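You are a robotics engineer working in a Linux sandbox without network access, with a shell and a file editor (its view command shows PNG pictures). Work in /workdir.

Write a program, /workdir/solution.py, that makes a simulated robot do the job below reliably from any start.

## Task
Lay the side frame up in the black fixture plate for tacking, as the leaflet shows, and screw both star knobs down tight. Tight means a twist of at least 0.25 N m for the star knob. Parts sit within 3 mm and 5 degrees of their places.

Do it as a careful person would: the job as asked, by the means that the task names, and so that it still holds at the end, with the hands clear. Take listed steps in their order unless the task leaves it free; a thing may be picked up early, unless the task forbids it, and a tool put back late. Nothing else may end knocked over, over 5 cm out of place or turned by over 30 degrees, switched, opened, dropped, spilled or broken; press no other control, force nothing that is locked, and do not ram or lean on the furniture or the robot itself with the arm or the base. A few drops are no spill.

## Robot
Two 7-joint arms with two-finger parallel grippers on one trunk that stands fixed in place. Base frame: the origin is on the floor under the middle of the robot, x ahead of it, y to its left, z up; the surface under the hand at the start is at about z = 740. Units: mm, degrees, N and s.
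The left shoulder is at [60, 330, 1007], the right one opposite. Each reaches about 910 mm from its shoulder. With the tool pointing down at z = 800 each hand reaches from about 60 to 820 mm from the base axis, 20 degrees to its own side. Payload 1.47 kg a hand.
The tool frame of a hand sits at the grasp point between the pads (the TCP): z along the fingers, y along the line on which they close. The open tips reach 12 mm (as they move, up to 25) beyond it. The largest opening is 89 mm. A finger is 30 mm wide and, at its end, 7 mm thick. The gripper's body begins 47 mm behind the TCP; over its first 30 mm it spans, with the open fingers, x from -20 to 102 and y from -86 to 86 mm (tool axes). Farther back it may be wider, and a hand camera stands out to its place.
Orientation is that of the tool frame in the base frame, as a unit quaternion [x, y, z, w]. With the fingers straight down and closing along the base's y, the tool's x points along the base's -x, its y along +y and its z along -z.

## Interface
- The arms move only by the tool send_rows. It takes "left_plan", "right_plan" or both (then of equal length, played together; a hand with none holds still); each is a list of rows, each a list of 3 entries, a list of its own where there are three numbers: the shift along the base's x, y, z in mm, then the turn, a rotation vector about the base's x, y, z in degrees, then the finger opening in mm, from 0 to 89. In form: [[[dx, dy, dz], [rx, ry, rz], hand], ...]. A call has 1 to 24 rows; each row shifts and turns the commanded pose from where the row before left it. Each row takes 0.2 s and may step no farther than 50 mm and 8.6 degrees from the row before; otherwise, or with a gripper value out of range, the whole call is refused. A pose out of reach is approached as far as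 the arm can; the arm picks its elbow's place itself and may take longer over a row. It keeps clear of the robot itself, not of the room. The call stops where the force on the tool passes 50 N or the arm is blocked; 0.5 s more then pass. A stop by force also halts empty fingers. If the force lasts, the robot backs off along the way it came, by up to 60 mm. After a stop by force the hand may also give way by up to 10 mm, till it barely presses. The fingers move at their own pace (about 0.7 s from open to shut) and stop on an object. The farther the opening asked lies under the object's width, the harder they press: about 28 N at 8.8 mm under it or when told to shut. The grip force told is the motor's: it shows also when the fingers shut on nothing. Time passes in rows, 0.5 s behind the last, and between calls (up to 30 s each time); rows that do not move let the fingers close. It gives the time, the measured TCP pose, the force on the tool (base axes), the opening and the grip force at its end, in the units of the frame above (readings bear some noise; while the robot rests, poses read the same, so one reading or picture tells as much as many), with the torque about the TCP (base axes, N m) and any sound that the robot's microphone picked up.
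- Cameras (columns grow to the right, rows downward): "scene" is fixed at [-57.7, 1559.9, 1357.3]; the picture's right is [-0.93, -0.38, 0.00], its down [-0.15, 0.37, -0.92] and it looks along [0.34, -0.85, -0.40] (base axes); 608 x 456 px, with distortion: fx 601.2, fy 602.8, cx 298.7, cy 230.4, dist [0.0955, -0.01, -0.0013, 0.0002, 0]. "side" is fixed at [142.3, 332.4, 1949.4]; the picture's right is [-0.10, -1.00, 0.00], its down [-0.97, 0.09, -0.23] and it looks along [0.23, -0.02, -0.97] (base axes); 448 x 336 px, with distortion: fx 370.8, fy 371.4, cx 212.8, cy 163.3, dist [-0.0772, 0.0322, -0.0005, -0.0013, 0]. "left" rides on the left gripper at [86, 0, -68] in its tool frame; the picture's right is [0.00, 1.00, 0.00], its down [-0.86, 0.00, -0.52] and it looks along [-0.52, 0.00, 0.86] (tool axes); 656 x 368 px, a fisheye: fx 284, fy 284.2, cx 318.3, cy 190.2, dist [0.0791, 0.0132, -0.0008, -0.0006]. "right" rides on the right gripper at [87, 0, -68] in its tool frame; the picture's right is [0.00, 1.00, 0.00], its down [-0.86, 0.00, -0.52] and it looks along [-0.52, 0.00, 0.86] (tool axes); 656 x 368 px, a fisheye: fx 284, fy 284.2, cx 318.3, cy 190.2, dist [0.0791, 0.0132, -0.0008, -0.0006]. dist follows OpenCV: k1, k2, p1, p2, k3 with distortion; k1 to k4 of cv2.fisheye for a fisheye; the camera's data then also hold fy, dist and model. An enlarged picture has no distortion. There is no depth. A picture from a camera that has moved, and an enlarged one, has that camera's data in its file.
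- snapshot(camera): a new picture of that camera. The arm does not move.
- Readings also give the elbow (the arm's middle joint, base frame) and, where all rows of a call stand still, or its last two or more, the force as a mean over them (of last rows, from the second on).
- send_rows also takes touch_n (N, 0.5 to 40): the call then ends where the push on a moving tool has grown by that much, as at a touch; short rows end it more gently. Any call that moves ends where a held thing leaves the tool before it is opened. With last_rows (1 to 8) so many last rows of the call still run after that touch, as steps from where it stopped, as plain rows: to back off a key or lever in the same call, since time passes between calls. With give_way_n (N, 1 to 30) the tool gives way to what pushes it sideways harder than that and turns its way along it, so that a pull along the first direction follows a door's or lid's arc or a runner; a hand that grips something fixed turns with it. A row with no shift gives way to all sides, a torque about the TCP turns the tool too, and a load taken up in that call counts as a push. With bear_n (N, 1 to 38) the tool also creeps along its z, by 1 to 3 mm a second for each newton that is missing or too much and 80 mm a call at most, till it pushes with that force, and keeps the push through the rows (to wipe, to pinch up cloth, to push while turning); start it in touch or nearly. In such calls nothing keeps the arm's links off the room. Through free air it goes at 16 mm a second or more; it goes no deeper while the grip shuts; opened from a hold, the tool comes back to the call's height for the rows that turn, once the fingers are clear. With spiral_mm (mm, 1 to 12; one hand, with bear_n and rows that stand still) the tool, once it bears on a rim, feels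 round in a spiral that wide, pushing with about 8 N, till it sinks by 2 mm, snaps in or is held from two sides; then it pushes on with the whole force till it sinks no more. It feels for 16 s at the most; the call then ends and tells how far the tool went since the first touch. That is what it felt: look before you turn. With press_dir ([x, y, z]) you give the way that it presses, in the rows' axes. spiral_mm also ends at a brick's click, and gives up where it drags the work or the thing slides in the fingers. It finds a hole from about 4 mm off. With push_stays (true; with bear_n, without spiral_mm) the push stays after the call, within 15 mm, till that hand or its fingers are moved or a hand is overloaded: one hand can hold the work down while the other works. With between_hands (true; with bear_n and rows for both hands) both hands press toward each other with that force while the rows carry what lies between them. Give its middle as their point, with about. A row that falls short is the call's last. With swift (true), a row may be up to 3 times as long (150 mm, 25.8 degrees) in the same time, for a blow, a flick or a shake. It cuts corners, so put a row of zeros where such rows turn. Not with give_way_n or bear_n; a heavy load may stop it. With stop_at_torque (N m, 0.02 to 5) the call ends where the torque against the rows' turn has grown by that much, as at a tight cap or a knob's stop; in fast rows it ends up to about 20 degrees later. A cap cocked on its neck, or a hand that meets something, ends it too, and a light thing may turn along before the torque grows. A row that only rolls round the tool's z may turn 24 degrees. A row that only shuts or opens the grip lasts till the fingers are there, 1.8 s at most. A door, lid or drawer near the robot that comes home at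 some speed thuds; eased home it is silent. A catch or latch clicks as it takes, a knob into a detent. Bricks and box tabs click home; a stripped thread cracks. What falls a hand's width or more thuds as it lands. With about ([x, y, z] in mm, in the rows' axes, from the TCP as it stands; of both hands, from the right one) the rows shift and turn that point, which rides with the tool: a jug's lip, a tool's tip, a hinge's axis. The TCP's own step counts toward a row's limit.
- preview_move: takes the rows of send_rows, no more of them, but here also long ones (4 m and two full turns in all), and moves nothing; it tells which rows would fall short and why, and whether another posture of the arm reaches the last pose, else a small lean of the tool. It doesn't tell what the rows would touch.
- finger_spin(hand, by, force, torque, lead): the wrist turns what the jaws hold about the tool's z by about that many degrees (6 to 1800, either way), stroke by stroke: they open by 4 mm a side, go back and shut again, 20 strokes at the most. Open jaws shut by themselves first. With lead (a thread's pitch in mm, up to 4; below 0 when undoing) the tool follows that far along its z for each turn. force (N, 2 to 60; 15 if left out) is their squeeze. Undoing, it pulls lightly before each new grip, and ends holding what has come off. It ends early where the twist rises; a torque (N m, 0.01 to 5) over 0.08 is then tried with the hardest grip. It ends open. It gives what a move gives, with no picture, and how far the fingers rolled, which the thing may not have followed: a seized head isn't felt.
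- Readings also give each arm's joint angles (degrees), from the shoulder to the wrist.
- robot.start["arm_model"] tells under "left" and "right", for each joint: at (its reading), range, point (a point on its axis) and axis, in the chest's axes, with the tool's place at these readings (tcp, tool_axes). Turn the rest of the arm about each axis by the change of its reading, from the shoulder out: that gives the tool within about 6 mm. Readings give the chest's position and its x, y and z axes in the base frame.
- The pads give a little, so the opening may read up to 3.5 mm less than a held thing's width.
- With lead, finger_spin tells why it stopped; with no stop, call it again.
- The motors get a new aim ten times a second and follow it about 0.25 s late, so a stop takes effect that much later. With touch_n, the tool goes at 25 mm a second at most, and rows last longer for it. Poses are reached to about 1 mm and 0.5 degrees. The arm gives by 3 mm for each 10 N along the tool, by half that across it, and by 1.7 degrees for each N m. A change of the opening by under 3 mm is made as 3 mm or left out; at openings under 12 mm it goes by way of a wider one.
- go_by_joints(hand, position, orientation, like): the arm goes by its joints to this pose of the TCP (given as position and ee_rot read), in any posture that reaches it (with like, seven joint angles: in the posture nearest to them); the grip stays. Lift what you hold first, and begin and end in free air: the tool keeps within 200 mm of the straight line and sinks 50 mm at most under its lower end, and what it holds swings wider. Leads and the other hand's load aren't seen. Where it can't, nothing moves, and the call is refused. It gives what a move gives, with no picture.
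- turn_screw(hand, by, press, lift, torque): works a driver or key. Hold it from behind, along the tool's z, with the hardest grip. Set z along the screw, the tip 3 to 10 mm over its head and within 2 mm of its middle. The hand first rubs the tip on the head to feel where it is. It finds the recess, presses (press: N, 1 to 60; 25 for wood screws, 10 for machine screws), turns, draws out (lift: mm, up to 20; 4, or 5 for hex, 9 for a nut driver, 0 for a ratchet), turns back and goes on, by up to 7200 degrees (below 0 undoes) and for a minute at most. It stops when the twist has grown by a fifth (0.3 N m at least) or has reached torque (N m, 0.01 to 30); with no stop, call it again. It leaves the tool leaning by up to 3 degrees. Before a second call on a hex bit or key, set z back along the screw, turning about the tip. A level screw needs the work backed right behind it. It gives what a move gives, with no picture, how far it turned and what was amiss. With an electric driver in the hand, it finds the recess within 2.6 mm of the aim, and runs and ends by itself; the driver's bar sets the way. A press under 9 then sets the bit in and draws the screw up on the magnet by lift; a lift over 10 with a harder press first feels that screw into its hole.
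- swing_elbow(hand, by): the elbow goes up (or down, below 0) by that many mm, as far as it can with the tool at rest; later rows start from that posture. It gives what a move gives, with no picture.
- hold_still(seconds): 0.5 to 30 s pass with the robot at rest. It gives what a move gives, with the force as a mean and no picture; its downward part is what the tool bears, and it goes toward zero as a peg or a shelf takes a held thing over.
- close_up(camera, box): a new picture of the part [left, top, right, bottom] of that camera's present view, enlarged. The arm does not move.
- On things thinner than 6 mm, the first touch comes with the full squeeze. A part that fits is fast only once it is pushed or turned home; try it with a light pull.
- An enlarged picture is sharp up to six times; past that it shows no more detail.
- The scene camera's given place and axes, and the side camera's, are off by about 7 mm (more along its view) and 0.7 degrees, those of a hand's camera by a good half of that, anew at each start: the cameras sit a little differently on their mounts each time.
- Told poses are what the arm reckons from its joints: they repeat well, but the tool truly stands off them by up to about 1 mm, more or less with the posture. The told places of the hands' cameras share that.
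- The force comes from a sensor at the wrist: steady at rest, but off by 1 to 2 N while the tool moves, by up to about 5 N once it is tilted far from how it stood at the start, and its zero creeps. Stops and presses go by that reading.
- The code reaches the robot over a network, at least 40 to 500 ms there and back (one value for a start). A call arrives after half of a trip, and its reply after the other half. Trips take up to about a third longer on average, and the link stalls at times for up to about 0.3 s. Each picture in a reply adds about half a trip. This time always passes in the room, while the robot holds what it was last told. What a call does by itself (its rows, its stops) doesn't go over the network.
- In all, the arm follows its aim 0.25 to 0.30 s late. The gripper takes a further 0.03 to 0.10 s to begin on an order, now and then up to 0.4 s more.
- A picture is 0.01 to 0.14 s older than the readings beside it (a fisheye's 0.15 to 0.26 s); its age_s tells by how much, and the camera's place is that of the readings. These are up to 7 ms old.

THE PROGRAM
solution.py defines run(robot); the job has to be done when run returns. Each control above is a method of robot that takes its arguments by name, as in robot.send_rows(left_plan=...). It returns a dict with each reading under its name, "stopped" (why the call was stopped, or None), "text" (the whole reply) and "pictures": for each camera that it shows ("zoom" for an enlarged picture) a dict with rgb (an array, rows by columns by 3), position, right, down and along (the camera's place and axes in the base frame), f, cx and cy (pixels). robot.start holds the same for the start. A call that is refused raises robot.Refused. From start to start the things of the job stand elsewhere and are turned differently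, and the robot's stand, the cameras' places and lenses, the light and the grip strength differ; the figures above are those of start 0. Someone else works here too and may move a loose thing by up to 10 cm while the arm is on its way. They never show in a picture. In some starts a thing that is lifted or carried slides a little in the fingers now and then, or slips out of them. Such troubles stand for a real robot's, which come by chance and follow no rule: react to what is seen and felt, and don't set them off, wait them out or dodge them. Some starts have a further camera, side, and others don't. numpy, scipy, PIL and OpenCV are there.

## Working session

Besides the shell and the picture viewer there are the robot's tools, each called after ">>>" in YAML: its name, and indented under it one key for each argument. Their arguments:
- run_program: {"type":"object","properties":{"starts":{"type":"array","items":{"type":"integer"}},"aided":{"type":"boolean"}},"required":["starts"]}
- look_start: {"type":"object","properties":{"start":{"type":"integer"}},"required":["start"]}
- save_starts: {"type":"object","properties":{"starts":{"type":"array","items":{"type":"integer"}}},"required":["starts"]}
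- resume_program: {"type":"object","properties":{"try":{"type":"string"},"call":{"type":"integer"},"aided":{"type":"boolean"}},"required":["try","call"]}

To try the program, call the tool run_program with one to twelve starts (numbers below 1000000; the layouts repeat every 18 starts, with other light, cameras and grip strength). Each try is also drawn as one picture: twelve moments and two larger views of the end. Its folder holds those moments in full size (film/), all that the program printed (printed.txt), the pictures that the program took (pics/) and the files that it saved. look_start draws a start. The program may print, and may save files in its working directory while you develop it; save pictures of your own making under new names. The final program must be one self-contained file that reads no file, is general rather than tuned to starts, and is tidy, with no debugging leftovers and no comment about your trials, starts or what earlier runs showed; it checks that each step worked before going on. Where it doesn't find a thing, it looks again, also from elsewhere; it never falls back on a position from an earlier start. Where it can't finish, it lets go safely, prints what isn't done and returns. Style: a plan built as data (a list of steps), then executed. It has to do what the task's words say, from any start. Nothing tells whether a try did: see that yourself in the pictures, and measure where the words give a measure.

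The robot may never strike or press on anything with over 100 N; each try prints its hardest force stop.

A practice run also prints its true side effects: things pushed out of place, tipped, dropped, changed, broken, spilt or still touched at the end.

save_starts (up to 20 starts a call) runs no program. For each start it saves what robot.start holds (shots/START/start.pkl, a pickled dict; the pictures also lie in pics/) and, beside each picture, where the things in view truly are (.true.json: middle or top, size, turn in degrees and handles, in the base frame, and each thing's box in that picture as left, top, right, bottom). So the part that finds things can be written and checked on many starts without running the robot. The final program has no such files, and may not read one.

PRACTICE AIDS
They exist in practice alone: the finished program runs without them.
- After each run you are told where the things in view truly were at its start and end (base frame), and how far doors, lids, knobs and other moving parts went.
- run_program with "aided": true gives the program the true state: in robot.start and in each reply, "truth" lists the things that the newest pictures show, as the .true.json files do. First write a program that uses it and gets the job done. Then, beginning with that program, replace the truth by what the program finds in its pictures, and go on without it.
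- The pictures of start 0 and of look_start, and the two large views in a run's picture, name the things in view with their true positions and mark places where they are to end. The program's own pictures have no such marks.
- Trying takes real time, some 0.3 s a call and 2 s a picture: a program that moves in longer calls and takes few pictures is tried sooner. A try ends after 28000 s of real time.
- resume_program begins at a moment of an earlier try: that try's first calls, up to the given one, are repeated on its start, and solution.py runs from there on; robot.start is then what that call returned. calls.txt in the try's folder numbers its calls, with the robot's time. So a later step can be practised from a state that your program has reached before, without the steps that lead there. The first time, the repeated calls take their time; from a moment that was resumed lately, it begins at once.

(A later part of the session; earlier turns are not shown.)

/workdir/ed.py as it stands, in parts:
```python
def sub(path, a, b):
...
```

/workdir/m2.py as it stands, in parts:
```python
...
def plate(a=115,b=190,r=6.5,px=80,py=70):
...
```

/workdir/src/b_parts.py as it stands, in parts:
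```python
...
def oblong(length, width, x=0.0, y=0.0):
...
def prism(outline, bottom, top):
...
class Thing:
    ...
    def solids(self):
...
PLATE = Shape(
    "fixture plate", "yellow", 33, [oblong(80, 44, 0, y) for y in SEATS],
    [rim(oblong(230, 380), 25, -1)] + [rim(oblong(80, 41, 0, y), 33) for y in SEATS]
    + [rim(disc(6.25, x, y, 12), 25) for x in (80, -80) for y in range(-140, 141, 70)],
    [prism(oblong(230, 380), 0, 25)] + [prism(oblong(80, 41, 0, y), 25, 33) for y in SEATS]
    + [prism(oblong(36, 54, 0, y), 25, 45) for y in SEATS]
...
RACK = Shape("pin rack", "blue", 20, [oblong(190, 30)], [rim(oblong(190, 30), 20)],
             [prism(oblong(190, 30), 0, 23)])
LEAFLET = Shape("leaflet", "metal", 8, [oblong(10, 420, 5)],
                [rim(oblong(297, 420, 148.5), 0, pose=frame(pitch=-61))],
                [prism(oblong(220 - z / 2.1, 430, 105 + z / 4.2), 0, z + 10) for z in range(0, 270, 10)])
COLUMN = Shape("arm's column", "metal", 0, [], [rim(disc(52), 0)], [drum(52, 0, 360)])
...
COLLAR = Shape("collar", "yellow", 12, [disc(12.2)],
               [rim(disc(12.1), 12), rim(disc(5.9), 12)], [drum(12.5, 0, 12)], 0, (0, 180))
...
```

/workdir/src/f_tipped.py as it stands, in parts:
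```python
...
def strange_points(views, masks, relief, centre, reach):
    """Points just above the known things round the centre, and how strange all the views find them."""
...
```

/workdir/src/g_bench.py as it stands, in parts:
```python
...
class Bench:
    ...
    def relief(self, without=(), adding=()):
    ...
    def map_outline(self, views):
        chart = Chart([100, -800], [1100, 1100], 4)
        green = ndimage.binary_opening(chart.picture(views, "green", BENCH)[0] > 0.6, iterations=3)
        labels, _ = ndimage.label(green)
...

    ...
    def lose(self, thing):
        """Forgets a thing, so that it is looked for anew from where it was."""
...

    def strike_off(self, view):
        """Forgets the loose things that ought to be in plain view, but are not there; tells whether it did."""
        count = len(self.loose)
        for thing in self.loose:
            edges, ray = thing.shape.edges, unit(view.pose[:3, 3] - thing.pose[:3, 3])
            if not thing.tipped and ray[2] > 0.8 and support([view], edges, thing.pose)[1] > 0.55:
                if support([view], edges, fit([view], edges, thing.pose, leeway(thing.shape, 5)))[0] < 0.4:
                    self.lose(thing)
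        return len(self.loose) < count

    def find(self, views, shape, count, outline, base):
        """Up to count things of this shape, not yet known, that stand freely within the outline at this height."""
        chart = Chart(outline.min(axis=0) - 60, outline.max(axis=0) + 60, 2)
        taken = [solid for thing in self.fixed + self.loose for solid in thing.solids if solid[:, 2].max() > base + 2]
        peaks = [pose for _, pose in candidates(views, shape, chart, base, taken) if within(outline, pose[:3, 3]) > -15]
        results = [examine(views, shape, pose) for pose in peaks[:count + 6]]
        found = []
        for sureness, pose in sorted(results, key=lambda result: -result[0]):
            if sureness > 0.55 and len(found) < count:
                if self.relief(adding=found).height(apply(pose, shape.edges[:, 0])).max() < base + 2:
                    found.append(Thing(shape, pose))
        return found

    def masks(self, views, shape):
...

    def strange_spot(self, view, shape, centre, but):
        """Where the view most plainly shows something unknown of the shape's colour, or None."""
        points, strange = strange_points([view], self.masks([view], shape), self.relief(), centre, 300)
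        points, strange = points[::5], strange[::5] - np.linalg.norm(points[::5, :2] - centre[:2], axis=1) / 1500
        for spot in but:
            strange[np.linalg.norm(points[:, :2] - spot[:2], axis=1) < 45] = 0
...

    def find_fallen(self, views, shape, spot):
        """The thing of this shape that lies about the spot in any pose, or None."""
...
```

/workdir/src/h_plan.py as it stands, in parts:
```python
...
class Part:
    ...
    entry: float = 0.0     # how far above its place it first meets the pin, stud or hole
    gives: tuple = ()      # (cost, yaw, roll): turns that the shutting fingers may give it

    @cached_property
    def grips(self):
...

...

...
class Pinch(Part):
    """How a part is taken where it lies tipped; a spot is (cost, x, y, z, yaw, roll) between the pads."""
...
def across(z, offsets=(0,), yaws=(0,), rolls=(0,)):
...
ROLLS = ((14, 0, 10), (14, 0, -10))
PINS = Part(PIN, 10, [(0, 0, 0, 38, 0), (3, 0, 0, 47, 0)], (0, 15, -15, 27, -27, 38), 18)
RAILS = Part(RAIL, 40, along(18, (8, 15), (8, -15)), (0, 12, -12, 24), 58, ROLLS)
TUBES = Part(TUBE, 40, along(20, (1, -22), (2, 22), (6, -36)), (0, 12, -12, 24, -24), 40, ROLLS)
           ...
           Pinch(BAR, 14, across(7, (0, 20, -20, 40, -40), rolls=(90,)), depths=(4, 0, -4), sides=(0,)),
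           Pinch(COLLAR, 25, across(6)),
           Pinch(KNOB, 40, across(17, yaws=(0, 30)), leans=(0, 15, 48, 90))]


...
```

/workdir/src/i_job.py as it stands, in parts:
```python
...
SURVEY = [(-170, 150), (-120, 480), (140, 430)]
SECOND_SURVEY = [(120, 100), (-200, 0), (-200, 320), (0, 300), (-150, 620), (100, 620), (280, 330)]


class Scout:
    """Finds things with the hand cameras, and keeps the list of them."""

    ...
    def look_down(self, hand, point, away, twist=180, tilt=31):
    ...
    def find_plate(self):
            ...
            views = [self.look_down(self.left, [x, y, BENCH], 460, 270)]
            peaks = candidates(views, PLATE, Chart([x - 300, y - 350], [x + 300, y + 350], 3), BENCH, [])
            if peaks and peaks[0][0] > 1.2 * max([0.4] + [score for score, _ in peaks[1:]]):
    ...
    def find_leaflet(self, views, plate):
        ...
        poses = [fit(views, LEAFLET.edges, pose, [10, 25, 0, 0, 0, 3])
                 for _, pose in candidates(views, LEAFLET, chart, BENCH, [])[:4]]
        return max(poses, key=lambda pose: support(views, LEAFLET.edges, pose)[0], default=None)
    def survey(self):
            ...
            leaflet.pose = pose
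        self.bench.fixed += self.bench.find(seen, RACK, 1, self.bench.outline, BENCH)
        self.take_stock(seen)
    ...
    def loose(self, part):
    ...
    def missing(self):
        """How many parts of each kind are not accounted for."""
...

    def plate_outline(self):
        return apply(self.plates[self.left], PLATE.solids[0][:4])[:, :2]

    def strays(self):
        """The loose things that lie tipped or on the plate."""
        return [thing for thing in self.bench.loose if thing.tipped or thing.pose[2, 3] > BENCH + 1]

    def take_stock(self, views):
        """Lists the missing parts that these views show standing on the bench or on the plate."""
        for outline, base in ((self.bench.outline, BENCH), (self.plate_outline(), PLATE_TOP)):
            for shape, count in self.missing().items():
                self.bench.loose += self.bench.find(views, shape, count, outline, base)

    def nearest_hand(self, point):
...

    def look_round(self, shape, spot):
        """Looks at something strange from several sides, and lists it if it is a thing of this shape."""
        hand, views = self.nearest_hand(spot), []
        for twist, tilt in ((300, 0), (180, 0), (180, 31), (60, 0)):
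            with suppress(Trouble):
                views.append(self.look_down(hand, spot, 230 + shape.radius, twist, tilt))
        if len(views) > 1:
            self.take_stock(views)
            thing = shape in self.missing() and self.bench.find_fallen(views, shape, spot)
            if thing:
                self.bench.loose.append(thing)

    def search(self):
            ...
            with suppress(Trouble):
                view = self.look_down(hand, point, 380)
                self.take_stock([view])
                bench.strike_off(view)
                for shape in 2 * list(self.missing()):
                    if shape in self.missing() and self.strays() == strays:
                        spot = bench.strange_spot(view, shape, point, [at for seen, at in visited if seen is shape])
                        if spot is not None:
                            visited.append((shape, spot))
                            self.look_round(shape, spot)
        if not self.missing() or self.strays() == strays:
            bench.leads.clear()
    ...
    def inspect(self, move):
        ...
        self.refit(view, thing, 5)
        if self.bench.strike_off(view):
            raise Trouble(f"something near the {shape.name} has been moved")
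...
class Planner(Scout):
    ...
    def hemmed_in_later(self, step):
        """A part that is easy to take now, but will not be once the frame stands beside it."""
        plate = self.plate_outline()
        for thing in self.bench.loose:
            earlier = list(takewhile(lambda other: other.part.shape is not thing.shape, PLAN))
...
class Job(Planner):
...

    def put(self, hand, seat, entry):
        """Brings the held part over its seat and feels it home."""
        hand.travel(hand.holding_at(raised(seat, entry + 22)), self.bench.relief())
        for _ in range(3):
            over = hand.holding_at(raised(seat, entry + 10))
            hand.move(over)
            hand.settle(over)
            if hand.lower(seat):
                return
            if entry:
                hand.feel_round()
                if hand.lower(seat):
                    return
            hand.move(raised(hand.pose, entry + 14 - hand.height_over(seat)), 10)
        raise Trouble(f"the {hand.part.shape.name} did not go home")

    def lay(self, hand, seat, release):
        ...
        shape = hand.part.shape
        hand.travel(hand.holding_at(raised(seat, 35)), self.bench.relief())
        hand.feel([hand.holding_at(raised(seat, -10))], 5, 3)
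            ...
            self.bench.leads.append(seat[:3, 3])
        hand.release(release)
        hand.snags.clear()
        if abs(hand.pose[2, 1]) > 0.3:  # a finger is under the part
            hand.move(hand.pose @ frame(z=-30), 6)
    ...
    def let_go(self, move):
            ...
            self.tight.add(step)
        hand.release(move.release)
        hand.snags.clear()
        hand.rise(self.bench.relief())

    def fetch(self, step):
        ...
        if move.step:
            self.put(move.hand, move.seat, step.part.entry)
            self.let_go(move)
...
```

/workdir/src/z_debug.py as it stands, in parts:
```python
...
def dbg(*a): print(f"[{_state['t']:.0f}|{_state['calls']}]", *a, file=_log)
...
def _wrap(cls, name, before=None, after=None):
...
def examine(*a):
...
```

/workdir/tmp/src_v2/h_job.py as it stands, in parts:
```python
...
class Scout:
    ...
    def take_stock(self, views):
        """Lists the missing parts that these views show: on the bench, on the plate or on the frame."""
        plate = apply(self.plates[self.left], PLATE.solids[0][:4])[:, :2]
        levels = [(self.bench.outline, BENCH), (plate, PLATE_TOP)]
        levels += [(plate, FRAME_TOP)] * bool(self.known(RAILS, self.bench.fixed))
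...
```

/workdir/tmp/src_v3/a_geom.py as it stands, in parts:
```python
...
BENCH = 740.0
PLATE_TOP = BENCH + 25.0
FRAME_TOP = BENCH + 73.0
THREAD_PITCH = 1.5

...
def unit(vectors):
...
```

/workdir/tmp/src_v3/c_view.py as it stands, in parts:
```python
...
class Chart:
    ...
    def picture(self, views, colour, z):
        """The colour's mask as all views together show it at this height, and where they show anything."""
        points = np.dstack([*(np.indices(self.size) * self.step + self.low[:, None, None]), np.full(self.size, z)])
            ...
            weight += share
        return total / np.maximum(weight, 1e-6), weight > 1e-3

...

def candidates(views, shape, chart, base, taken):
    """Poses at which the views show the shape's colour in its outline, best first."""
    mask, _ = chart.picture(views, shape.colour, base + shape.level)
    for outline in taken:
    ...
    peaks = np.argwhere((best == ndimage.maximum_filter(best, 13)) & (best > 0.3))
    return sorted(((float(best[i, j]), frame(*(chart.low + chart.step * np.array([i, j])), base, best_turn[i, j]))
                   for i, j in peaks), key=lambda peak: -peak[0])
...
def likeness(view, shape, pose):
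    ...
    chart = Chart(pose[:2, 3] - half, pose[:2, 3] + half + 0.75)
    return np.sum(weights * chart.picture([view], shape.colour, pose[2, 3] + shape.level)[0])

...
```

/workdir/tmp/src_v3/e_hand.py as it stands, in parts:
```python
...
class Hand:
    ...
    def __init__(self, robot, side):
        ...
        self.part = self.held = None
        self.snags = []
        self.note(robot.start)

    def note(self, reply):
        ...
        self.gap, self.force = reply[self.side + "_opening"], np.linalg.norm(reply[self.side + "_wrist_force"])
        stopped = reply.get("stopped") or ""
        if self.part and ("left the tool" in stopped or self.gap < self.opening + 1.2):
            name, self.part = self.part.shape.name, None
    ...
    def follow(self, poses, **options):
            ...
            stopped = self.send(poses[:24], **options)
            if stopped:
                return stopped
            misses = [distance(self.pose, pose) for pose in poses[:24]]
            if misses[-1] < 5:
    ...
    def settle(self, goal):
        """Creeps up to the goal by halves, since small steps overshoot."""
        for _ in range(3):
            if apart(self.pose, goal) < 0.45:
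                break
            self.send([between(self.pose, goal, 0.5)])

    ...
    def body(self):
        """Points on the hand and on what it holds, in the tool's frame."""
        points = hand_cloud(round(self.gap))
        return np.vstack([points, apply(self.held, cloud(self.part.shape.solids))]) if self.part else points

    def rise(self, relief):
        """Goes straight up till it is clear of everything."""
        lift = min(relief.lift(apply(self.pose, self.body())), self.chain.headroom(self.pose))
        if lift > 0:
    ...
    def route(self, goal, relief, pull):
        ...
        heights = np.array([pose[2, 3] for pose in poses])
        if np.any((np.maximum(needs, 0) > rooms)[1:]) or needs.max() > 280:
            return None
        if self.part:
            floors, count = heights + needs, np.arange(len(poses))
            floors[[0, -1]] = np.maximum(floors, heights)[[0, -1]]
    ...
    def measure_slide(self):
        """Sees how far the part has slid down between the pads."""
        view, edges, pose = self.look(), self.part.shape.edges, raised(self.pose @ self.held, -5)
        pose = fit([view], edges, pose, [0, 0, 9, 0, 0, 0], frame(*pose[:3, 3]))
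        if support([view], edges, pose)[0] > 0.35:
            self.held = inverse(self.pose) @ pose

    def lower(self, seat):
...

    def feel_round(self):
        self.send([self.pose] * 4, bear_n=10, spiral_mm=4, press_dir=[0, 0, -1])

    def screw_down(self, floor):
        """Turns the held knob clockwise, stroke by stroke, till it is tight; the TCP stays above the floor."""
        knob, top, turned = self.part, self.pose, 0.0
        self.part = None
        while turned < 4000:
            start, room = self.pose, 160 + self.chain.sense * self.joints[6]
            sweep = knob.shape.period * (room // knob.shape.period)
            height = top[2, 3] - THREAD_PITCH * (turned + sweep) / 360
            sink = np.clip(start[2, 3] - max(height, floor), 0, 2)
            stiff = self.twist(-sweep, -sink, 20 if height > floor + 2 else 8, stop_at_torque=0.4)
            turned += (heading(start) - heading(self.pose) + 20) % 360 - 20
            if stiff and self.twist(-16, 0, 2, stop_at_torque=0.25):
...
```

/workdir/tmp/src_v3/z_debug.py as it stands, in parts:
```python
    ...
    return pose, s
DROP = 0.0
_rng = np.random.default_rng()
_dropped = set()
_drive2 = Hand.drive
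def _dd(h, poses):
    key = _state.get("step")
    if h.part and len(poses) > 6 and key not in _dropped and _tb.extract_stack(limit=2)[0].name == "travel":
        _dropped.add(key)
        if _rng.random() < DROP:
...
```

```bash
cd /workdir && cat src/z_debug.py src/d_kin.py; cat tr.sh seg.sh ed.py
```

```text
# ---- development hooks (not part of the final program)
import pickle as _pk, traceback as _tb, os as _os
np.set_printoptions(precision=2, suppress=True, linewidth=200)
_log = open("trace.txt", "w", buffering=1)
_views = open("views.pkl", "wb")
_state = {"t": 0, "n": 0, "calls": 0}
def dbg(*a): print(f"[{_state['t']:.0f}|{_state['calls']}]", *a, file=_log)
def _p(p): return np.round(np.r_[p[:3, 3], heading(p), lean(p)], 1)
_note = Hand.note
def _n(h, r):
    _state["t"] = r.get("t", 0); _state["calls"] += 1; _state["text"] = r.get("text", "")
    try: return _note(h, r)
    finally: dbg("    .", h.side[0], _p(h.pose), "J", np.round(h.joints).astype(int), "F", r[h.side + "_wrist_force"], "M", r[h.side + "_moment"][2], "gap", h.gap, (r.get("stopped") or "")[:90], *([f"SOUND {r[k]}" for k in r if "sound" in k and r[k]]))
Hand.note = _n
_drive = Hand.drive
def _d(h, poses):
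    try: _drive(h, poses)
    except Trouble as e:
        dbg("DRIVE", e, "goal", _p(poses[-1]), "n", len(poses), h.chain.solve(poses[-1])); raise
Hand.drive = _d
_send = Hand.send
def _s(h, poses, **o):
    r = _send(h, poses, **o)
    if not r and "bear_n" not in o and distance(h.pose, poses[-1]) >= 5: dbg("SHORT", _p(poses[-1]), len(poses), repr(_state["text"][-200:]))
    return r
Hand.send = _s
_vi = View.__init__
def _v(v, picture, tool, opening, mount):
    _vi(v, picture, tool, opening, mount); _state["calls"] += 1
    p = dict(picture); p["rgb"] = None; p["call"] = _state["calls"] - 2
    p["rgb"] = cv2.imencode(".png", picture["rgb"])[1]
    v.number = _state["n"]; _state["n"] += 1
    _pk.dump((p, tool, opening, mount), _views); _views.flush(); dbg("VIEW", v.number)
View.__init__ = _v
def _wrap(cls, name, before=None, after=None):
    f = getattr(cls, name)
    def g(*a, **k):
        x = before(*a, **k) if before else None
        r = f(*a, **k)
        if after: after(x, r, *a, **k)
        return r
    setattr(cls, name, staticmethod(g) if isinstance(cls.__dict__[name], staticmethod) else g)
def _six(m): return np.r_[m[:3, 3], turn_of(m)]
_fits = open("fits.pkl", "wb")
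_fit = fit
def fit(views, edges, pose, spread, about=None):
    r = _fit(views, edges, pose, spread, about)
    who = _tb.extract_stack(limit=3)[-2].name
    if who in ("refit", "measure_slide", "sight"):
        a = pose if about is None else about
        name = [k for k, v in globals().items() if isinstance(v, Shape) and v.edges is edges][0]
        dbg("FIT", who, name, "view", views[0].number, "d", _six(inverse(a) @ r @ inverse(pose) @ a), "sup", np.array(support(views, edges, r)))
        _pk.dump((who, name, views[0].number, pose, r, spread, about), _fits); _fits.flush()
    return r
_wrap(Job, "carry_out", lambda j, s: dbg("STEP", s))
_ti = Trouble.__init__
def _t(e, m, *a): Exception.__init__(e, m); dbg("TROUBLE", m)
Trouble.__init__ = _t
def _m(j, r): dbg("MOVE", r.thing.shape.name, r.hand.side, "direct" if r.step else "ASIDE", round(r.cost, 1), "pick", _p(r.thing.pose @ r.reach), r.opening, "put", _p(r.seat @ r.grip), r.release)
_wrap(Job, "pick", _m)
_wrap(Hand, "lower", None, lambda x, r, h, seat: dbg("LOWER", h.part.shape.name, r, "off", _six(inverse(seat) @ h.pose @ h.held)))
_wrap(Hand, "screw_down", lambda *a: _state["calls"], lambda x, r, h, f: dbg("SCREW", _state["calls"] - x, h.pose[2, 3] - f))
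def _state_dump(j):
    dbg("SURVEY", [_p(p) for p in j.plates.values()], [h.mount for h in j.hands], {s.name: n for s, n in j.missing().items()})
    _pk.dump(dict(fixed=[(t.shape.name, t.pose) for t in j.bench.fixed], loose=[(t.shape.name, t.pose) for t in j.bench.loose], outline=j.bench.outline,
                  plates=list(j.plates.values()), mounts=[h.mount for h in j.hands], start={k: v for k, v in j.left.robot.start.items() if k != "pictures"}), open("bench.pkl", "wb"))
_wrap(Scout, "survey", None, lambda x, r, j: _state_dump(j))
_scores = []
_examine = examine
def examine(*a):
    r = _examine(*a); _scores.append(round(float(r[0]), 2)); return r
_wrap(Bench, "find", lambda *a: _scores.clear(), lambda x, r, b, v, s, *a: dbg("FIND", s.name, a[-1], [tuple(np.round(_p(t.pose)[[0, 1, 3]]).tolist()) for t in r], sorted(_scores)[::-1][:6]))
_wrap(Bench, "strike_off", lambda b, v: list(b.loose), lambda x, r, b, v: [dbg("STRUCK", t.shape.name, _p(t.pose)) for t in x if t not in b.loose])
def _truth(r):
    tr = r.get("truth")
    if isinstance(tr, dict): tr = tr.get("things", tr)
    return tr
_look = Hand.look
class _Spy:
    def __init__(s, r): s.__dict__["r"] = r
    def __getattr__(s, n):
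        f = getattr(s.r, n)
        if n != "close_up": return f
        def g(**k):
            r = f(**k); _state["truth"] = _truth(r); return r
        return g
_fallen = open("fallen.pkl", "wb")
_any = fit_any_pose
def _ff(b, views, shape, spot): _state["things"] = [(t.shape.name, t.pose) for t in b.fixed + b.loose]; _state["outline"] = b.outline
_wrap(Bench, "find_fallen", _ff)
def fit_any_pose(views, masks, shape, relief, centre):
    pose, s = _any(views, masks, shape, relief, centre)
    mid = apply(pose, shape.middle); tr = _state.get("truth") or []
    t = min(tr, key=lambda t: np.linalg.norm(np.array(t["centre"]) - mid), default={})
    dbg("ANY", shape.name, [v.number for v in views], "spot", centre, "sure", round(s, 2), "mid", mid, "z", pose[:3, 2], "truth", t.get("name"), t.get("centre"), t.get("tilt"))
    _pk.dump((shape.name, [v.number for v in views], centre, _state["things"], _state["outline"], pose, s, tr), _fallen); _fallen.flush()
    return pose, s
DROP = 0.3
_rng = np.random.default_rng()
_dropped = set()
_drive2 = Hand.drive
def _dd(h, poses):
    key = _state.get("step")
    if h.part and len(poses) > 6 and key not in _dropped and _tb.extract_stack(limit=2)[0].name == "travel":
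        _dropped.add(key)
        if _rng.random() < DROP:
            legs = zip([h.pose] + poses, poses); poses = [p for a, b in legs for p in h.line(a, b)]
            n = int(_rng.integers(1, len(poses))); name = h.part.shape.name
            if n > 8: _drive2(h, poses[:n - 8]); poses = poses[n - 8:]; n = 8
            seq = poses[:n + 2]; w = h.part.width
            rows = [[(b[:3, 3] - a[:3, 3]).tolist(), turn_of(b @ inverse(a)).tolist(), float(h.opening if k < n - 2 else w + 8)] for k, (a, b) in enumerate(zip([h.pose] + seq, seq))]
            h.part = None; h.opening = w + 8
            h.note(h.robot.send_rows(**{h.side + "_plan": rows}))
            dbg("INJECTED", name, _p(h.pose))
            raise Lost(f"the {name} was dropped for a test", h.pose)
    _drive2(h, poses)
Hand.drive = _dd
_wrap(Job, "carry_out", lambda j, s: _state.update(step=s))
_run = run
def run(robot):
    try: _run(_Spy(robot))
    except Exception:
        dbg(_tb.format_exc()); print("CRASH", _tb.format_exc()[-400:])
# ---------------------------------------------------------------- arms

class Chain:
    """An arm's kinematics, solved with the elbow straight up."""
    WRIST = np.array([0, 0, -247.0])
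    NEAREST, FARTHEST = 212.0, 722.0

    def __init__(self, start, side):
        model = start["arm_model"][side]
        chest = frame(*start["chest position"])
        self.at = np.array(model["at"])
        self.points = apply(chest, model["point"])
        self.axes = np.array(model["axis"]) / np.linalg.norm(model["axis"], axis=1)[:, None]
        self.limits = np.array(model["range"]) + [[10, -10], [5, -5], [10, -10], [33, -9],
                                                  [60, -60], [105, -50], [17, -17]]
        self.tool = frame(*apply(chest, model["tcp"]))
        self.tool[:3, :3] = Rotation.from_matrix(np.transpose(model["tool_axes"])).as_matrix()
        self.shoulder = self.points[0]
        self.sense = 1 if side == "left" else -1

    def forward(self, joints):
        """The tool's pose and the Jacobian (mm and radians)."""
        turns = Rotation.from_rotvec(self.axes * (joints - self.at)[:, None], degrees=True).as_matrix()
        rot, shift, axes, points = np.eye(3), np.zeros(3), [], []
        for turn, axis, point in zip(turns, self.axes, self.points):
            axes.append(rot @ axis)
            points.append(rot @ point + shift)
            rot = rot @ turn
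            shift = points[-1] - rot @ point
        pose = frame(*(rot @ self.tool[:3, 3] + shift))
        pose[:3, :3] = rot @ self.tool[:3, :3]
        return pose, np.c_[np.cross(axes, pose[:3, 3] - points), axes].T

    def polar(self, point):
        """Bearing and level distance from the shoulder."""
        x, y = point[:2] - self.shoulder[:2]
        return np.degrees(np.arctan2(y, x)), np.hypot(x, y)

    def around(self, bearing, radius):
        return self.shoulder[:2] + radius * frame(yaw=bearing)[:2, 0]

    def roll_for(self, pose):
        """About the last joint's angle at this pose."""
        return wrap(self.sense * (heading(pose) - self.polar(apply(pose, self.WRIST))[0]) - 180)

    def headroom(self, pose):
        """How far the tool can rise from this pose; below 0 if the pose is out of reach."""
        wrist = apply(pose, self.WRIST)
        radius = self.polar(wrist)[1]
        if not self.NEAREST <= radius <= self.FARTHEST:
            return -1
        height, span = wrist[2] - self.shoulder[2], np.sqrt(self.FARTHEST ** 2 - radius ** 2)
        return span - height if height > -span else -1

    def solve(self, pose):
        """Joint angles that reach the pose well within their ranges, or None."""
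        if self.headroom(pose) < 0:
            return None
        joints = np.array([-self.sense * self.polar(apply(pose, self.WRIST))[0], 0, 0, 110, 0, 60, self.roll_for(pose)])
        free = [0, 1, 3, 4, 5, 6]
        scale = np.array([1, 1, 1, 300, 300, 300.0])
        for _ in range(25):
            now, jacobian = self.forward(joints)
            error = np.r_[pose[:3, 3] - now[:3, 3], np.radians(turn_of(pose @ inverse(now)))] * scale
            if np.linalg.norm(error) < 0.5:
                within = (joints >= self.limits[:, 0]) & (joints <= self.limits[:, 1])
                return joints if within.all() else None
            jacobian = jacobian[:, free] * scale[:, None]
            step = np.degrees(np.linalg.solve(jacobian.T @ jacobian + 50 * np.eye(6), jacobian.T @ error))
            joints[free] += step * min(1, 25 / max(np.abs(step).max(), 1e-9))
        return None

    def arc(self, start, goal, roll, pull, step):
        """Poses that take the wrist round the shoulder, turning the way the last joint allows."""
        ends = np.array([self.polar(apply(pose, self.WRIST)) for pose in (start, goal)])
        swing, stretch = ends[1] - ends[0]
        expected = swing + self.sense * (self.roll_for(goal) - roll)
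        yaw = expected + wrap(heading(goal) - heading(start) - expected)
        tip = turn_of(inverse(frame(yaw=yaw) @ start) @ goal)
        length = np.linalg.norm([np.radians(swing) * ends[:, 1].max(), abs(stretch) + np.pi * abs(pull),
                                 goal[2, 3] - start[2, 3], 4 * np.linalg.norm(tip), 5.9 * yaw])
        poses = []
        for t in np.linspace(0, 1, int(length / step) + 2):
            pose = frame(yaw=yaw * t) @ start @ nudge(np.r_[0, 0, 0, tip * t])
            wrist = self.around(*ends[0] + [swing * t, stretch * t - pull * np.sin(np.pi * t)])
            pose[:2, 3] += wrist - apply(pose, self.WRIST)[:2]
            pose[2, 3] = start[2, 3] + (goal[2, 3] - start[2, 3]) * t
            poses.append(pose)
        return poses


#!/bin/bash
# tr.sh RUN [from [to]]: events of a run by call number
grep -v '    \. \|VIEW\|\[\] \[\]$\|FIT sight\|LOWER.*True' runs/$1/trace.txt | awk -F'[|\\]]' -v a=${2:-0} -v b=${3:-99999} '$2>=a && $2<=b' | sed 's/  */ /g; s/\[ /[/g; s/ (the readings.*//' | cut -c1-${4:-190}
#!/bin/bash
# seg.sh run from to : trace lines between call numbers
awk -F'[][|]' -v a=$2 -v b=$3 '$3>=a && $3<=b' runs/$1/trace.txt | grep -v "SPY" | sed 's/  */ /g; s/stopped in row//; s/(left hand)://; s/the force on the tool changed.*/TOUCH/; s/the torque grew.*/TORQUE/' | cut -c1-${4:-150}
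def sub(path, a, b):
    path='/workdir/src/'+path
    s=open(path).read(); assert s.count(a)==1, (s.count(a), a); open(path,'w').write(s.replace(a,b))
```

```bash
cd /workdir && cp -r src tmp/src_v4 && cat t24.py && cat dev.py | head -40 && grep -h "ANY" runs/019_start1[2567]/trace.txt runs/018_start*/trace.txt | wc -l && ./seg.sh 019_start15 888 908 170
```

```text
# offline: refit recorded fallen things, draw overlays.  t24.py RUN:k ...
__n2=__name__; __name__='x'
exec(open('/workdir/t22.py').read())
def sil(shape,p,v): return shape.lines[shape.drawing(apply(inverse(p),v.pose[None,:3,3]))[1]]
def case(run,k,refit=True):
    name,nums,centre,things,outline,pose,s,tr=fallen(run)[k]
    V=load(run); views=[mk(V[n]) for n in nums]; shape=SH[name]; things=[Thing(SH[n],p) for n,p in things]
    masks=[strangeness(v,things,outline,shape.tints[0]) for v in views]
    t=time.time()
    if refit: pose,s=fit_any_pose(views,masks,shape,Relief(things,outline),centre)
    mid=apply(pose,shape.middle); t_=min(tr,key=lambda t:np.linalg.norm(np.array(t["centre"])-mid),default={})
    print(run,k,name,round(time.time()-t),'s sure',round(s,2),mid,pose[:3,2],'|',t_.get('name'),t_.get('centre'),t_.get('tilt'))
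    a=[draw(v,[(sil(shape,pose,v),pose)],min(3,220/(2*shape.radius*v.scale(pose)) if shape is not PIN else 1.2),260) for v in views]
    while len(a)<4: a.append(np.zeros_like(a[0]))
    return np.hstack(a[:4])
if __n2=='__main__':
    cv2.imwrite('tmp/a.png',np.vstack([case(a.split(':')[0],int(a.split(':')[1]),not a.endswith(':')) for a in sys.argv[1:]]))
import pickle,glob,sys,time
for f in sorted(glob.glob('/workdir/src/[a-y]_*.py')): exec(compile(open(f).read(),f,'exec'))
from mont import mont
from tr import truth
np.set_printoptions(precision=2,suppress=True,linewidth=160)
def dec(p):
    p=dict(p)
    if p['rgb'].ndim<3: p['rgb']=cv2.imdecode(p['rgb'],1)
    return p
def draw(v,items,scale=1,crop=None):
    im=cv2.resize(v.rgb.astype(np.uint8)[:,:,::-1],None,fx=scale,fy=scale,interpolation=cv2.INTER_CUBIC)
    for sh,pose in items:
        e=moved(pose,sh.edges if hasattr(sh,'edges') else sh); px,_,shown=v.trace(e); q,_,found=v.match(e,3)
        ok=found&(np.linalg.norm(q-px,axis=1)<1.2)
        for u,s,o in zip(px,shown,ok):
            if s: cv2.circle(im,tuple(int(round(x)) for x in ((u+.5)*scale-.5)*8),7,(255,0,255) if o else (0,255,255),-1,cv2.LINE_AA,3)
    if crop:
        c=v.project(apply(items[0][1],[0,0,getattr(items[0][0],'level',0)]))*scale
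        im=cv2.getRectSubPix(im,(crop,crop),tuple(map(float,c)))
    return im
def xyy(p): return np.array([p[0,3],p[1,3],p[2,3],heading(p)])
def load(run,keep=True):
    V=[]
    with open(f'runs/{run}/views.pkl','rb') as f:
        while True:
            try: p,tool,op,mount=pickle.load(f)
            except EOFError: break
            V.append((p,tool,op,mount))
    return V
def mk(x,mount=None): return View(dec(x[0]),x[1],x[2],x[3] if mount is None else mount)
67
[1968|888] . r [618.7 5.5 823.3 -41. 0.2] J [ 20 46 16 76 -14 60 -101] F [0.9, 0.1, -1.5] M -0.02 gap 40.0 
[1971|889] . r [584.9 111.3 878.9 -0.5 0.3] J [ 28 53 24 56 -20 75 -131] F [1.0, 0.5, -1.3] M -0.02 gap 40.0 
[1973|890] . r [585.4 110.7 866.9 -0. 0.3] J [ 28 53 24 57 -20 73 -131] F [1.0, 0.5, -1.3] M -0.02 gap 40.0 
[1975|891] . r [585.4 110.7 853.4 -0. 0.3] J [ 27 54 24 59 -21 71 -131] F [1.0, 0.3, -1.1] M -0.02 gap 40.0  11 (right hand): TOUCH
[1975|892] VIEW 215
[1975|892] FIT measure_slide TUBE view 215 d [0. 0. 5.67 0. 0. 0. ] sup [0.34 0.78]
[1975|892] LOWER cross tube False off [ 0.48 0.15 36.83 0. -0.34 0.08]
[1982|893] . r [582.8 111. 824.9 -0.2 8.9] J [ 27 48 21 75 -27 55 -124] F [-0.4, -0.2, 1.5] M 0.0 gap 40.0  4 (right hand): it sank and bears again, or is held from two s
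[1983|894] . r [582.8 111.4 824.9 -0.2 8.9] J [ 28 48 21 75 -27 55 -124] F [-0.1, 0.3, -0.1] M -0.03 gap 40.0  4 (right hand): TOUCH
[1983|895] VIEW 216
[1983|895] FIT measure_slide TUBE view 216 d [-0. -0. 2.3 -0. -0. 0. ] sup [0.26 0.81]
[1983|895] LOWER cross tube False off [ 4.15 0.76 12.1 0.01 -8.95 -0.15]
[1985|896] . r [583. 111. 866.3 -0.2 8.9] J [ 27 45 22 72 -25 60 -125] F [1.2, 0.5, -1.5] M -0.04 gap 40.0 
[1987|897] . r [585.1 110.7 867.6 -0.2 0. ] J [ 27 53 24 57 -20 73 -131] F [1.1, 0.4, -1.3] M -0.02 gap 40.0 
[1991|898] . r [585.6 111. 835.8 -0.3 0.3] J [ 27 55 24 60 -21 69 -130] F [1.1, 0.5, -1.3] M -0.01 gap 40.0  19 (right hand): TOUCH
[1991|899] VIEW 217
[1991|899] FIT measure_slide TUBE view 217 d [ 0. 0. 0.97 0. -0. 0. ] sup [0.22 0.81]
[1991|899] LOWER cross tube False off [ 0.6 0.41 19.19 0.11 -0.23 -0.26]
[1995|900] . r [583.6 111.6 823.8 -0.8 3.7] J [ 27 52 23 67 -23 62 -127] F [0.3, 0.0, 0.5] M 0.0 gap 40.0  4 (right hand): it sank and bears again, or is held from two si
[1997|901] . r [584. 112. 824. -0.8 3.8] J [ 27 52 23 67 -23 62 -127] F [0.8, 0.5, 0.0] M -0.02 gap 40.0  4 (right hand): TOUCH
[1998|902] . r [583.8 112.1 823.8 -0.8 3.8] J [ 27 52 23 67 -23 62 -127] F [0.7, 0.4, 0.4] M -0.02 gap 40.0  6 (right hand): TOUCH
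[1998|903] VIEW 218
[1998|903] FIT measure_slide TUBE view 218 d [ 0. 0. -0.98 0. -0. -0. ] sup [0.17 0.81]
[1998|903] LOWER cross tube False off [ 1.46 1.4 8.62 0.23 -3.78 -0.72]
[2001|904] . r [584.1 112.5 868.9 -0.8 3.9] J [ 27 50 24 64 -22 67 -128] F [1.1, 0.3, -1.1] M -0.03 gap 40.0 
[2002|905] . r [585.2 110.6 867. -0. 0.1] J [ 27 53 24 57 -20 73 -131] F [1.6, 0.6, -1.3] M -0.02 gap 40.0 
[2008|906] . r [585.7 110.5 824. -0.2 0.8] J [ 27 55 24 61 -22 67 -130] F [0.4, 0.4, 0.3] M -0.03 gap 40.0  24 (right hand): TOUCH
[2010|907] . r [585.4 111.1 823.5 -0.2 0.5] J [ 27 55 24 61 -22 67 -130] F [1.0, 0.7, -0.1] M -0.02 gap 40.0  5 (right hand): TOUCH
[2010|907] LOWER cross tube True off [ 0.57 0.46 6.97 0. -0.46 -0.15]
[2011|908] . r [585.5 111.3 823.6 -0.2 0.5] J [ 27 55 24 61 -22 67 -130] F [1.1, 0.3, 0.1] M -0.01 gap 51.1 
```

```bash
cd /workdir && cat > tmp/e1.py <<'EOF'
import sys; sys.path.insert(0,'/workdir')
from ed import sub
# ---- hand
sub('e_hand.py','''        self.snags = []
        self.note(robot.start)''','''        self.snags = []    # the poses at which it has tried to take a part in vain
        self.wary = 0.0    # how much higher it travels, after it has met something unknown
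        self.note(robot.start)''')
sub('e_hand.py','''        stopped = reply.get("stopped") or ""
''','''        self.moment, stopped = np.array(reply[self.side + "_moment"]), reply.get("stopped") or ""
''')
sub('e_hand.py','''        if stopped:
            raise Trouble(f"the {self.side} hand did not get through: {stopped}")''','''        if stopped:
            self.wary += 15
            raise Trouble(f"the {self.side} hand did not get through: {stopped}")''')
sub('e_hand.py','''        """Creeps up to the goal by halves, since small steps overshoot."""
        for _ in range(3):
            if apart(self.pose, goal) < 0.45:
                break
            self.send([between(self.pose, goal, 0.5)])''','''        """Creeps sideways till it is in line with the goal; by halves, since small steps overshoot."""
        for _ in range(3):
            if apart(self.pose, goal) < 0.45:
                break
            self.send([between(self.pose, raised(goal, self.pose[2, 3] - goal[2, 3]), 0.5)])''')
sub('e_hand.py','''        """Points on the hand and on what it holds, in the tool's frame."""
        points = hand_cloud(round(self.gap))
        return np.vstack([points, apply(self.held, cloud(self.part.shape.solids))]) if self.part else points

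    def rise(self, relief):
        """Goes straight up till it is clear of everything."""
        lift = min(relief.lift(apply(self.pose, self.body())), self.chain.headroom(self.pose))''','''        """Points on the hand and on what it holds, as far out as that may slide, in the tool's frame."""
        points = hand_cloud(round(self.gap))
        if self.part:
            points = np.vstack([points, apply(raised(self.held, self.part.slack), cloud(self.part.shape.solids))])
        return points

    def rise(self, relief):
        """Goes straight up till it is clear of everything."""
        lift = min(relief.lift(apply(self.pose, self.body())) + self.wary, self.chain.headroom(self.pose))''')
sub('e_hand.py','''        if np.any((np.maximum(needs, 0) > rooms)[1:]) or needs.max() > 280:
            return None
''','''        if np.any((np.maximum(needs, 0) > rooms)[1:]) or needs.max() > 280:
            return None
        needs += self.wary
''')
sub('e_hand.py','''        view, edges, pose = self.look(), self.part.shape.edges, raised(self.pose @ self.held, -5)
        pose = fit([view], edges, pose, [0, 0, 9, 0, 0, 0], frame(*pose[:3, 3]))
        if support([view], edges, pose)[0] > 0.35:
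            self.held = inverse(self.pose) @ pose
''','''        views, edges = [self.look()], self.part.shape.edges
        guesses = [self.pose @ raised(self.held, slide) for slide in np.arange(5, 15 + 2 * self.part.slack, 15)]
        poses = [fit(views, edges, pose, [0, 0, 9, 0, 0, 0], frame(*pose[:3, 3])) for pose in guesses]
        pose = max(poses, key=lambda pose: support(views, edges, pose)[0])
        if support(views, edges, pose)[0] > 0.35:
            self.held = inverse(self.pose) @ pose
''')
sub('e_hand.py','''    def feel_round(self):
        self.send([self.pose] * 4, bear_n=10, spiral_mm=4, press_dir=[0, 0, -1])
''','''    def feel_round(self):
        """Lets a part that bears on a rim find its hole or its pin."""
        self.send([self.pose] * 4, bear_n=10, spiral_mm=4, press_dir=[0, 0, -1])

    def bearing_side(self):
        """Presses lightly, and tells in which level direction the held part bears."""
        free = self.moment
        self.send([raised(self.pose, -1.5)] * 3)
        return np.cross(UP, self.moment - free)

    def done(self):
        """Forgets the troubles that it had with the last part."""
        self.snags, self.wary = [], 0.0
''')
# ---- plan
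sub('h_plan.py','''    gives: tuple = ()      # (cost, yaw, roll): turns that the shutting fingers may give it
''','''    gives: tuple = ()      # (cost, yaw, roll): turns that the shutting fingers may give it
    slack: float = 0.0     # how much farther than other parts it can slide down between the pads
''')
sub('h_plan.py','(0, 15, -15, 27, -27, 38), 18)','(0, 15, -15, 27, -27, 38), 18, slack=18)')
sub('h_plan.py','''           Pinch(COLLAR, 25, across(6)),
''','''           Pinch(COLLAR, 25, across(6)),
           Pinch(COLLAR, 12, across(6, rolls=(90,)), sides=(0,)),
''')
sub('b_parts.py','prism(oblong(220 - z / 2.1, 430, 105 + z / 4.2), 0, z + 10)','prism(oblong(214 - z / 2.1, 430, 108 + z / 4.2), 0, z + 10)')
sub('a_geom.py','''PLATE_TOP = BENCH + 25.0
FRAME_TOP = BENCH + 73.0
''','')
# ---- bench
sub('g_bench.py','''    def strike_off(self, view):
        """Forgets the loose things that ought to be in plain view, but are not there; tells whether it did."""
        count = len(self.loose)
        for thing in self.loose:
            edges, ray = thing.shape.edges, unit(view.pose[:3, 3] - thing.pose[:3, 3])
            if not thing.tipped and ray[2] > 0.8 and support([view], edges, thing.pose)[1] > 0.55:
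                if support([view], edges, fit([view], edges, thing.pose, leeway(thing.shape, 5)))[0] < 0.4:
                    self.lose(thing)
        return len(self.loose) < count

    def find(self, views, shape, count, outline, base):
        """Up to count things of this shape, not yet known, that stand freely within the outline at this height."""
        chart = Chart(outline.min(axis=0) - 60, outline.max(axis=0) + 60, 2)
        taken = [solid for thing in self.fixed + self.loose for solid in thing.solids if solid[:, 2].max() > base + 2]
        peaks = [pose for _, pose in candidates(views, shape, chart, base, taken) if within(outline, pose[:3, 3]) > -15]
        results = [examine(views, shape, pose) for pose in peaks[:count + 6]]
        found = []
        for sureness, pose in sorted(results, key=lambda result: -result[0]):
            if sureness > 0.55 and len(found) < count:
                if self.relief(adding=found).height(apply(pose, shape.edges[:, 0])).max() < base + 2:
                    found.append(Thing(shape, pose))
        return found
''','''    def strike_off(self, views):
        """Forgets the loose things that ought to be in plain view, but are not there; tells whether it did."""
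        count = len(self.loose)
        for thing in self.loose:
            edges, spread = thing.shape.edges, leeway(thing.shape, 5)
            plain = [view for view in views if unit(view.pose[:3, 3] - thing.pose[:3, 3])[2] > 0.8
                     and support([view], edges, thing.pose)[1] > 0.55 and not thing.tipped]
            if plain and all(support([view], edges, fit([view], edges, thing.pose, spread))[0] < 0.4 for view in plain):
                self.lose(thing)
        return len(self.loose) < count

    def find(self, views, shape, count):
        """Up to count things of this shape, not yet known, that stand freely on the bench."""
        chart = Chart(self.outline.min(axis=0) - 60, self.outline.max(axis=0) + 60, 2)
        taken = [solid for thing in self.fixed + self.loose for solid in thing.solids]
        peaks = [pose for _, pose in candidates(views, shape, chart, taken) if within(self.outline, pose[:3, 3]) > -15]
        results = [examine(views, shape, pose) for pose in peaks[:count + 6]]
        found = []
        for sureness, pose in sorted(results, key=lambda result: -result[0]):
            if sureness > 0.55 and len(found) < count:
                if self.relief(adding=found).height(apply(pose, shape.edges[:, 0])).max() < BENCH + 2:
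                    found.append(Thing(shape, pose))
        return found
''')
sub('g_bench.py','''    def strange_spot(self, view, shape, centre, but):
        """Where the view most plainly shows something unknown of the shape's colour, or None."""
        points, strange = strange_points([view], self.masks([view], shape), self.relief(), centre, 300)
        points, strange = points[::5], strange[::5] - np.linalg.norm(points[::5, :2] - centre[:2], axis=1) / 1500
''','''    def strange_spot(self, views, shape, centre, but):
        """Where the views most plainly show something unknown of the shape's colour, or None."""
        points, strange = strange_points(views, self.masks(views, shape), self.relief(), centre, 300)
        strange -= np.linalg.norm(points[:, :2] - centre[:2], axis=1) / 1500
''')
sub('c_view.py','''def candidates(views, shape, chart, base, taken):
    """Poses at which the views show the shape's colour in its outline, best first."""
    mask, _ = chart.picture(views, shape.colour, base + shape.level)''','''def candidates(views, shape, chart, taken=()):
    """Poses on the bench at which the views show the shape's colour in its outline, best first."""
    mask = chart.picture(views, shape.colour, BENCH + shape.level)''')
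sub('c_view.py','np.array([i, j])), base, best_turn','np.array([i, j])), BENCH, best_turn')
sub('c_view.py','''as all views together show it at this height, and where they show anything."""''','''as all views together show it at this height."""''')
sub('c_view.py','''        return total / np.maximum(weight, 1e-6), weight > 1e-3''','''        return total / np.maximum(weight, 1e-6)''')
sub('c_view.py','pose[2, 3] + shape.level)[0])','pose[2, 3] + shape.level))')
sub('g_bench.py','chart.picture(views, "green", BENCH)[0] > 0.6','chart.picture(views, "green", BENCH) > 0.6')
# ---- job
sub('i_job.py','[x + 300, y + 350], 3), BENCH, [])','[x + 300, y + 350], 3))')
sub('i_job.py','candidates(views, LEAFLET, chart, BENCH, [])[:4]','candidates(views, LEAFLET, chart)[:4]')
sub('i_job.py','self.bench.find(seen, RACK, 1, self.bench.outline, BENCH)','self.bench.find(seen, RACK, 1)')
sub('i_job.py','''(100, 620), (280, 330)]
''','''(100, 620), (280, 330)]
# The sides from which a missing part is looked for: yaw from the arm's bearing, tilt.
FROM_AFAR = [(290, 20), (180, 31), (70, 20)]
FROM_NEAR = [(60, 0), (180, 31), (180, 0), (300, 0)]
''')
sub('i_job.py','''    def plate_outline(self):
        return apply(self.plates[self.left], PLATE.solids[0][:4])[:, :2]

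    def strays(self):
        """The loose things that lie tipped or on the plate."""
        return [thing for thing in self.bench.loose if thing.tipped or thing.pose[2, 3] > BENCH + 1]

    def take_stock(self, views):
        """Lists the missing parts that these views show standing on the bench or on the plate."""
        for outline, base in ((self.bench.outline, BENCH), (self.plate_outline(), PLATE_TOP)):
            for shape, count in self.missing().items():
                self.bench.loose += self.bench.find(views, shape, count, outline, base)
''','''    def strays(self):
        return [thing for thing in self.bench.loose if thing.tipped]

    def take_stock(self, views):
        """Lists the missing parts that these views show standing on the bench."""
        for shape, count in self.missing().items():
            self.bench.loose += self.bench.find(views, shape, count)
''')
sub('i_job.py','''    def look_round(self, shape, spot):
        """Looks at something strange from several sides, and lists it if it is a thing of this shape."""
        hand, views = self.nearest_hand(spot), []
        for twist, tilt in ((300, 0), (180, 0), (180, 31), (60, 0)):
            with suppress(Trouble):
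                views.append(self.look_down(hand, spot, 230 + shape.radius, twist, tilt))
        if len(views) > 1:
            self.take_stock(views)
            thing = shape in self.missing() and self.bench.find_fallen(views, shape, spot)
            if thing:
                self.bench.loose.append(thing)
''','''    def look_round(self, hand, point, away, sides):
        """Views of the point from several sides; the list of the things that stand there is brought up to date."""
        views = []
        for twist, tilt in sides:
            with suppress(Trouble):
                views.append(self.look_down(hand, point, away, twist, tilt))
        if len(views) < 2:
            raise Trouble(f"the {hand.side} hand cannot look round there")
        self.bench.strike_off(views)
        self.take_stock(views)
        return views

    def identify(self, shape, spot):
        """Looks closely at something strange, and lists it if it is a thing of this shape."""
        views = self.look_round(self.nearest_hand(spot), spot, 230 + shape.radius, FROM_NEAR)
        thing = shape in self.missing() and self.bench.find_fallen(views, shape, spot)
        if thing:
            self.bench.loose.append(thing)
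''')
sub('i_job.py','''                view = self.look_down(hand, point, 380)
                self.take_stock([view])
                bench.strike_off(view)
                for shape in 2 * list(self.missing()):
                    if shape in self.missing() and self.strays() == strays:
                        spot = bench.strange_spot(view, shape, point, [at for seen, at in visited if seen is shape])
                        if spot is not None:
                            visited.append((shape, spot))
                            self.look_round(shape, spot)
''','''                views = self.look_round(hand, point, 370, FROM_AFAR)
                for shape in 2 * list(self.missing()):
                    if shape in self.missing() and self.strays() == strays:
                        spot = bench.strange_spot(views, shape, point, [at for seen, at in visited if seen is shape])
                        if spot is not None:
                            visited.append((shape, spot))
                            self.identify(shape, spot)
''')
sub('i_job.py','self.bench.strike_off(view):','self.bench.strike_off([view]):')
sub('i_job.py','''        plate = self.plate_outline()
''','''        plate = apply(self.plates[self.left], PLATE.solids[0][:4])[:, :2]
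''')
sub('i_job.py','''    def put(self, hand, seat, entry):
        """Brings the held part over its seat and feels it home."""
        hand.travel(hand.holding_at(raised(seat, entry + 22)), self.bench.relief())
        for _ in range(3):
            over = hand.holding_at(raised(seat, entry + 10))
            hand.move(over)
            hand.settle(over)
            if hand.lower(seat):
                return
            if entry:
                hand.feel_round()
                if hand.lower(seat):
                    return
            hand.move(raised(hand.pose, entry + 14 - hand.height_over(seat)), 10)
        raise Trouble(f"the {hand.part.shape.name} did not go home")
''','''    def put(self, hand, seat):
        """Brings the held part over its seat and feels it home."""
        part = hand.part
        hand.travel(hand.holding_at(raised(seat, part.entry + part.slack + 22)), self.bench.relief())
        for _ in range(4):
            over = hand.holding_at(raised(seat, part.entry + 10))
            hand.feel([over], 6)
            hand.settle(over)
            if hand.lower(seat):
                return
            if part is TUBES:  # one end has caught on a rail
                seat = seat @ frame(-1.5 * np.sign(hand.bearing_side() @ seat[:3, 0]))
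            elif part.entry:
                hand.feel_round()
                if hand.lower(seat):
                    return
            hand.move(raised(hand.pose, part.entry + 14 - hand.height_over(seat)), 10)
        raise Trouble(f"the {part.shape.name} did not go home")
''')
sub('i_job.py','hand.travel(hand.holding_at(raised(seat, 35)), self.bench.relief())','hand.travel(hand.holding_at(raised(seat, hand.part.slack + 35)), self.bench.relief())')
sub('i_job.py','''        hand.release(release)
        hand.snags.clear()
''','''        hand.release(release)
        hand.done()
''')
sub('i_job.py','''        hand.release(move.release)
        hand.snags.clear()
''','''        hand.release(move.release)
        hand.done()
''')
sub('i_job.py','self.put(move.hand, move.seat, step.part.entry)','self.put(move.hand, move.seat)')
# ---- debug
sub('z_debug.py','r[h.side + "_moment"][2]','r[h.side + "_moment"]')
sub('z_debug.py','dbg("FIND", s.name, a[-1],','dbg("FIND", s.name,')
sub('z_debug.py','DROP = 0.3','''DROP = 0.0
TUBE_OFF = 2.2
def _off(j, h, seat):
    if h.part is TUBES and TUBE_OFF:
        d = TUBE_OFF * _rng.choice([-1, 1]); h.held = h.held @ frame(-d); dbg("OFFSET", d * seat[0, 0])
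_wrap(Job, "put", _off)
_wrap(Hand, "bearing_side", None, lambda x, r, h: dbg("BEARS", r))
_wrap(Bench, "strange_spot", None, lambda x, r, b, v, s, c, but: dbg("SPOT", s.name, [w.number for w in v], r))''')
EOF
python3 tmp/e1.py && grep -n "PLATE_TOP\|FRAME_TOP\|plate_outline" src/*.py t2[2-6].py t18.py; ./build.sh; cat t22.py | head -30
```

```text
1880 /workdir/solution.py
# offline: plan the recovery of a fallen thing recorded in fallen.pkl
__n=__name__; __name__='x'
exec(open('/workdir/t18.py').read())
__name__=__n
def fallen(run):
    out=[]
    with open(f'runs/{run}/fallen.pkl','rb') as f:
        while True:
            try: out.append(pickle.load(f))
            except EOFError: return out
def state(run,k):
    name,nums,centre,things,outline,pose,s,tr=fallen(run)[k]
    j=job_from(f'runs/{run}/bench.pkl')
    th=[Thing(SH[n],p) for n,p in things]
    j.bench.loose=[t for t in th if t.shape in HANDLING and abs(t.pose[2,3]-740)<1]
    j.bench.fixed=[t for t in th if t not in j.bench.loose]
    return j,Thing(SH[name],pose,tipped=True)
if __name__=='__main__':
    j,t=state(sys.argv[1],int(sys.argv[2])); j.bench.loose.append(t)
    print(t.pose)
    for part in PINCHES: print(part.shape.name,len(part.grips))
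    rel=j.bench.relief(without=[t])
    for h in j.hands:
        t0=time.time(); ms=list(islice(picks(h,t,rel),5)); print(h.side,len(ms),time.time()-t0)
        for m in ms: print(round(m.cost,1),P(t.pose@m.reach),m.opening,round(lean(m.seat)),P(m.seat@m.grip))
    print(len(j.free_seats(HANDLING[t.shape],t)))
    m=j.aside_move(t); print(m and (m.cost,P(t.pose@m.reach),P(m.seat@m.grip)))
```

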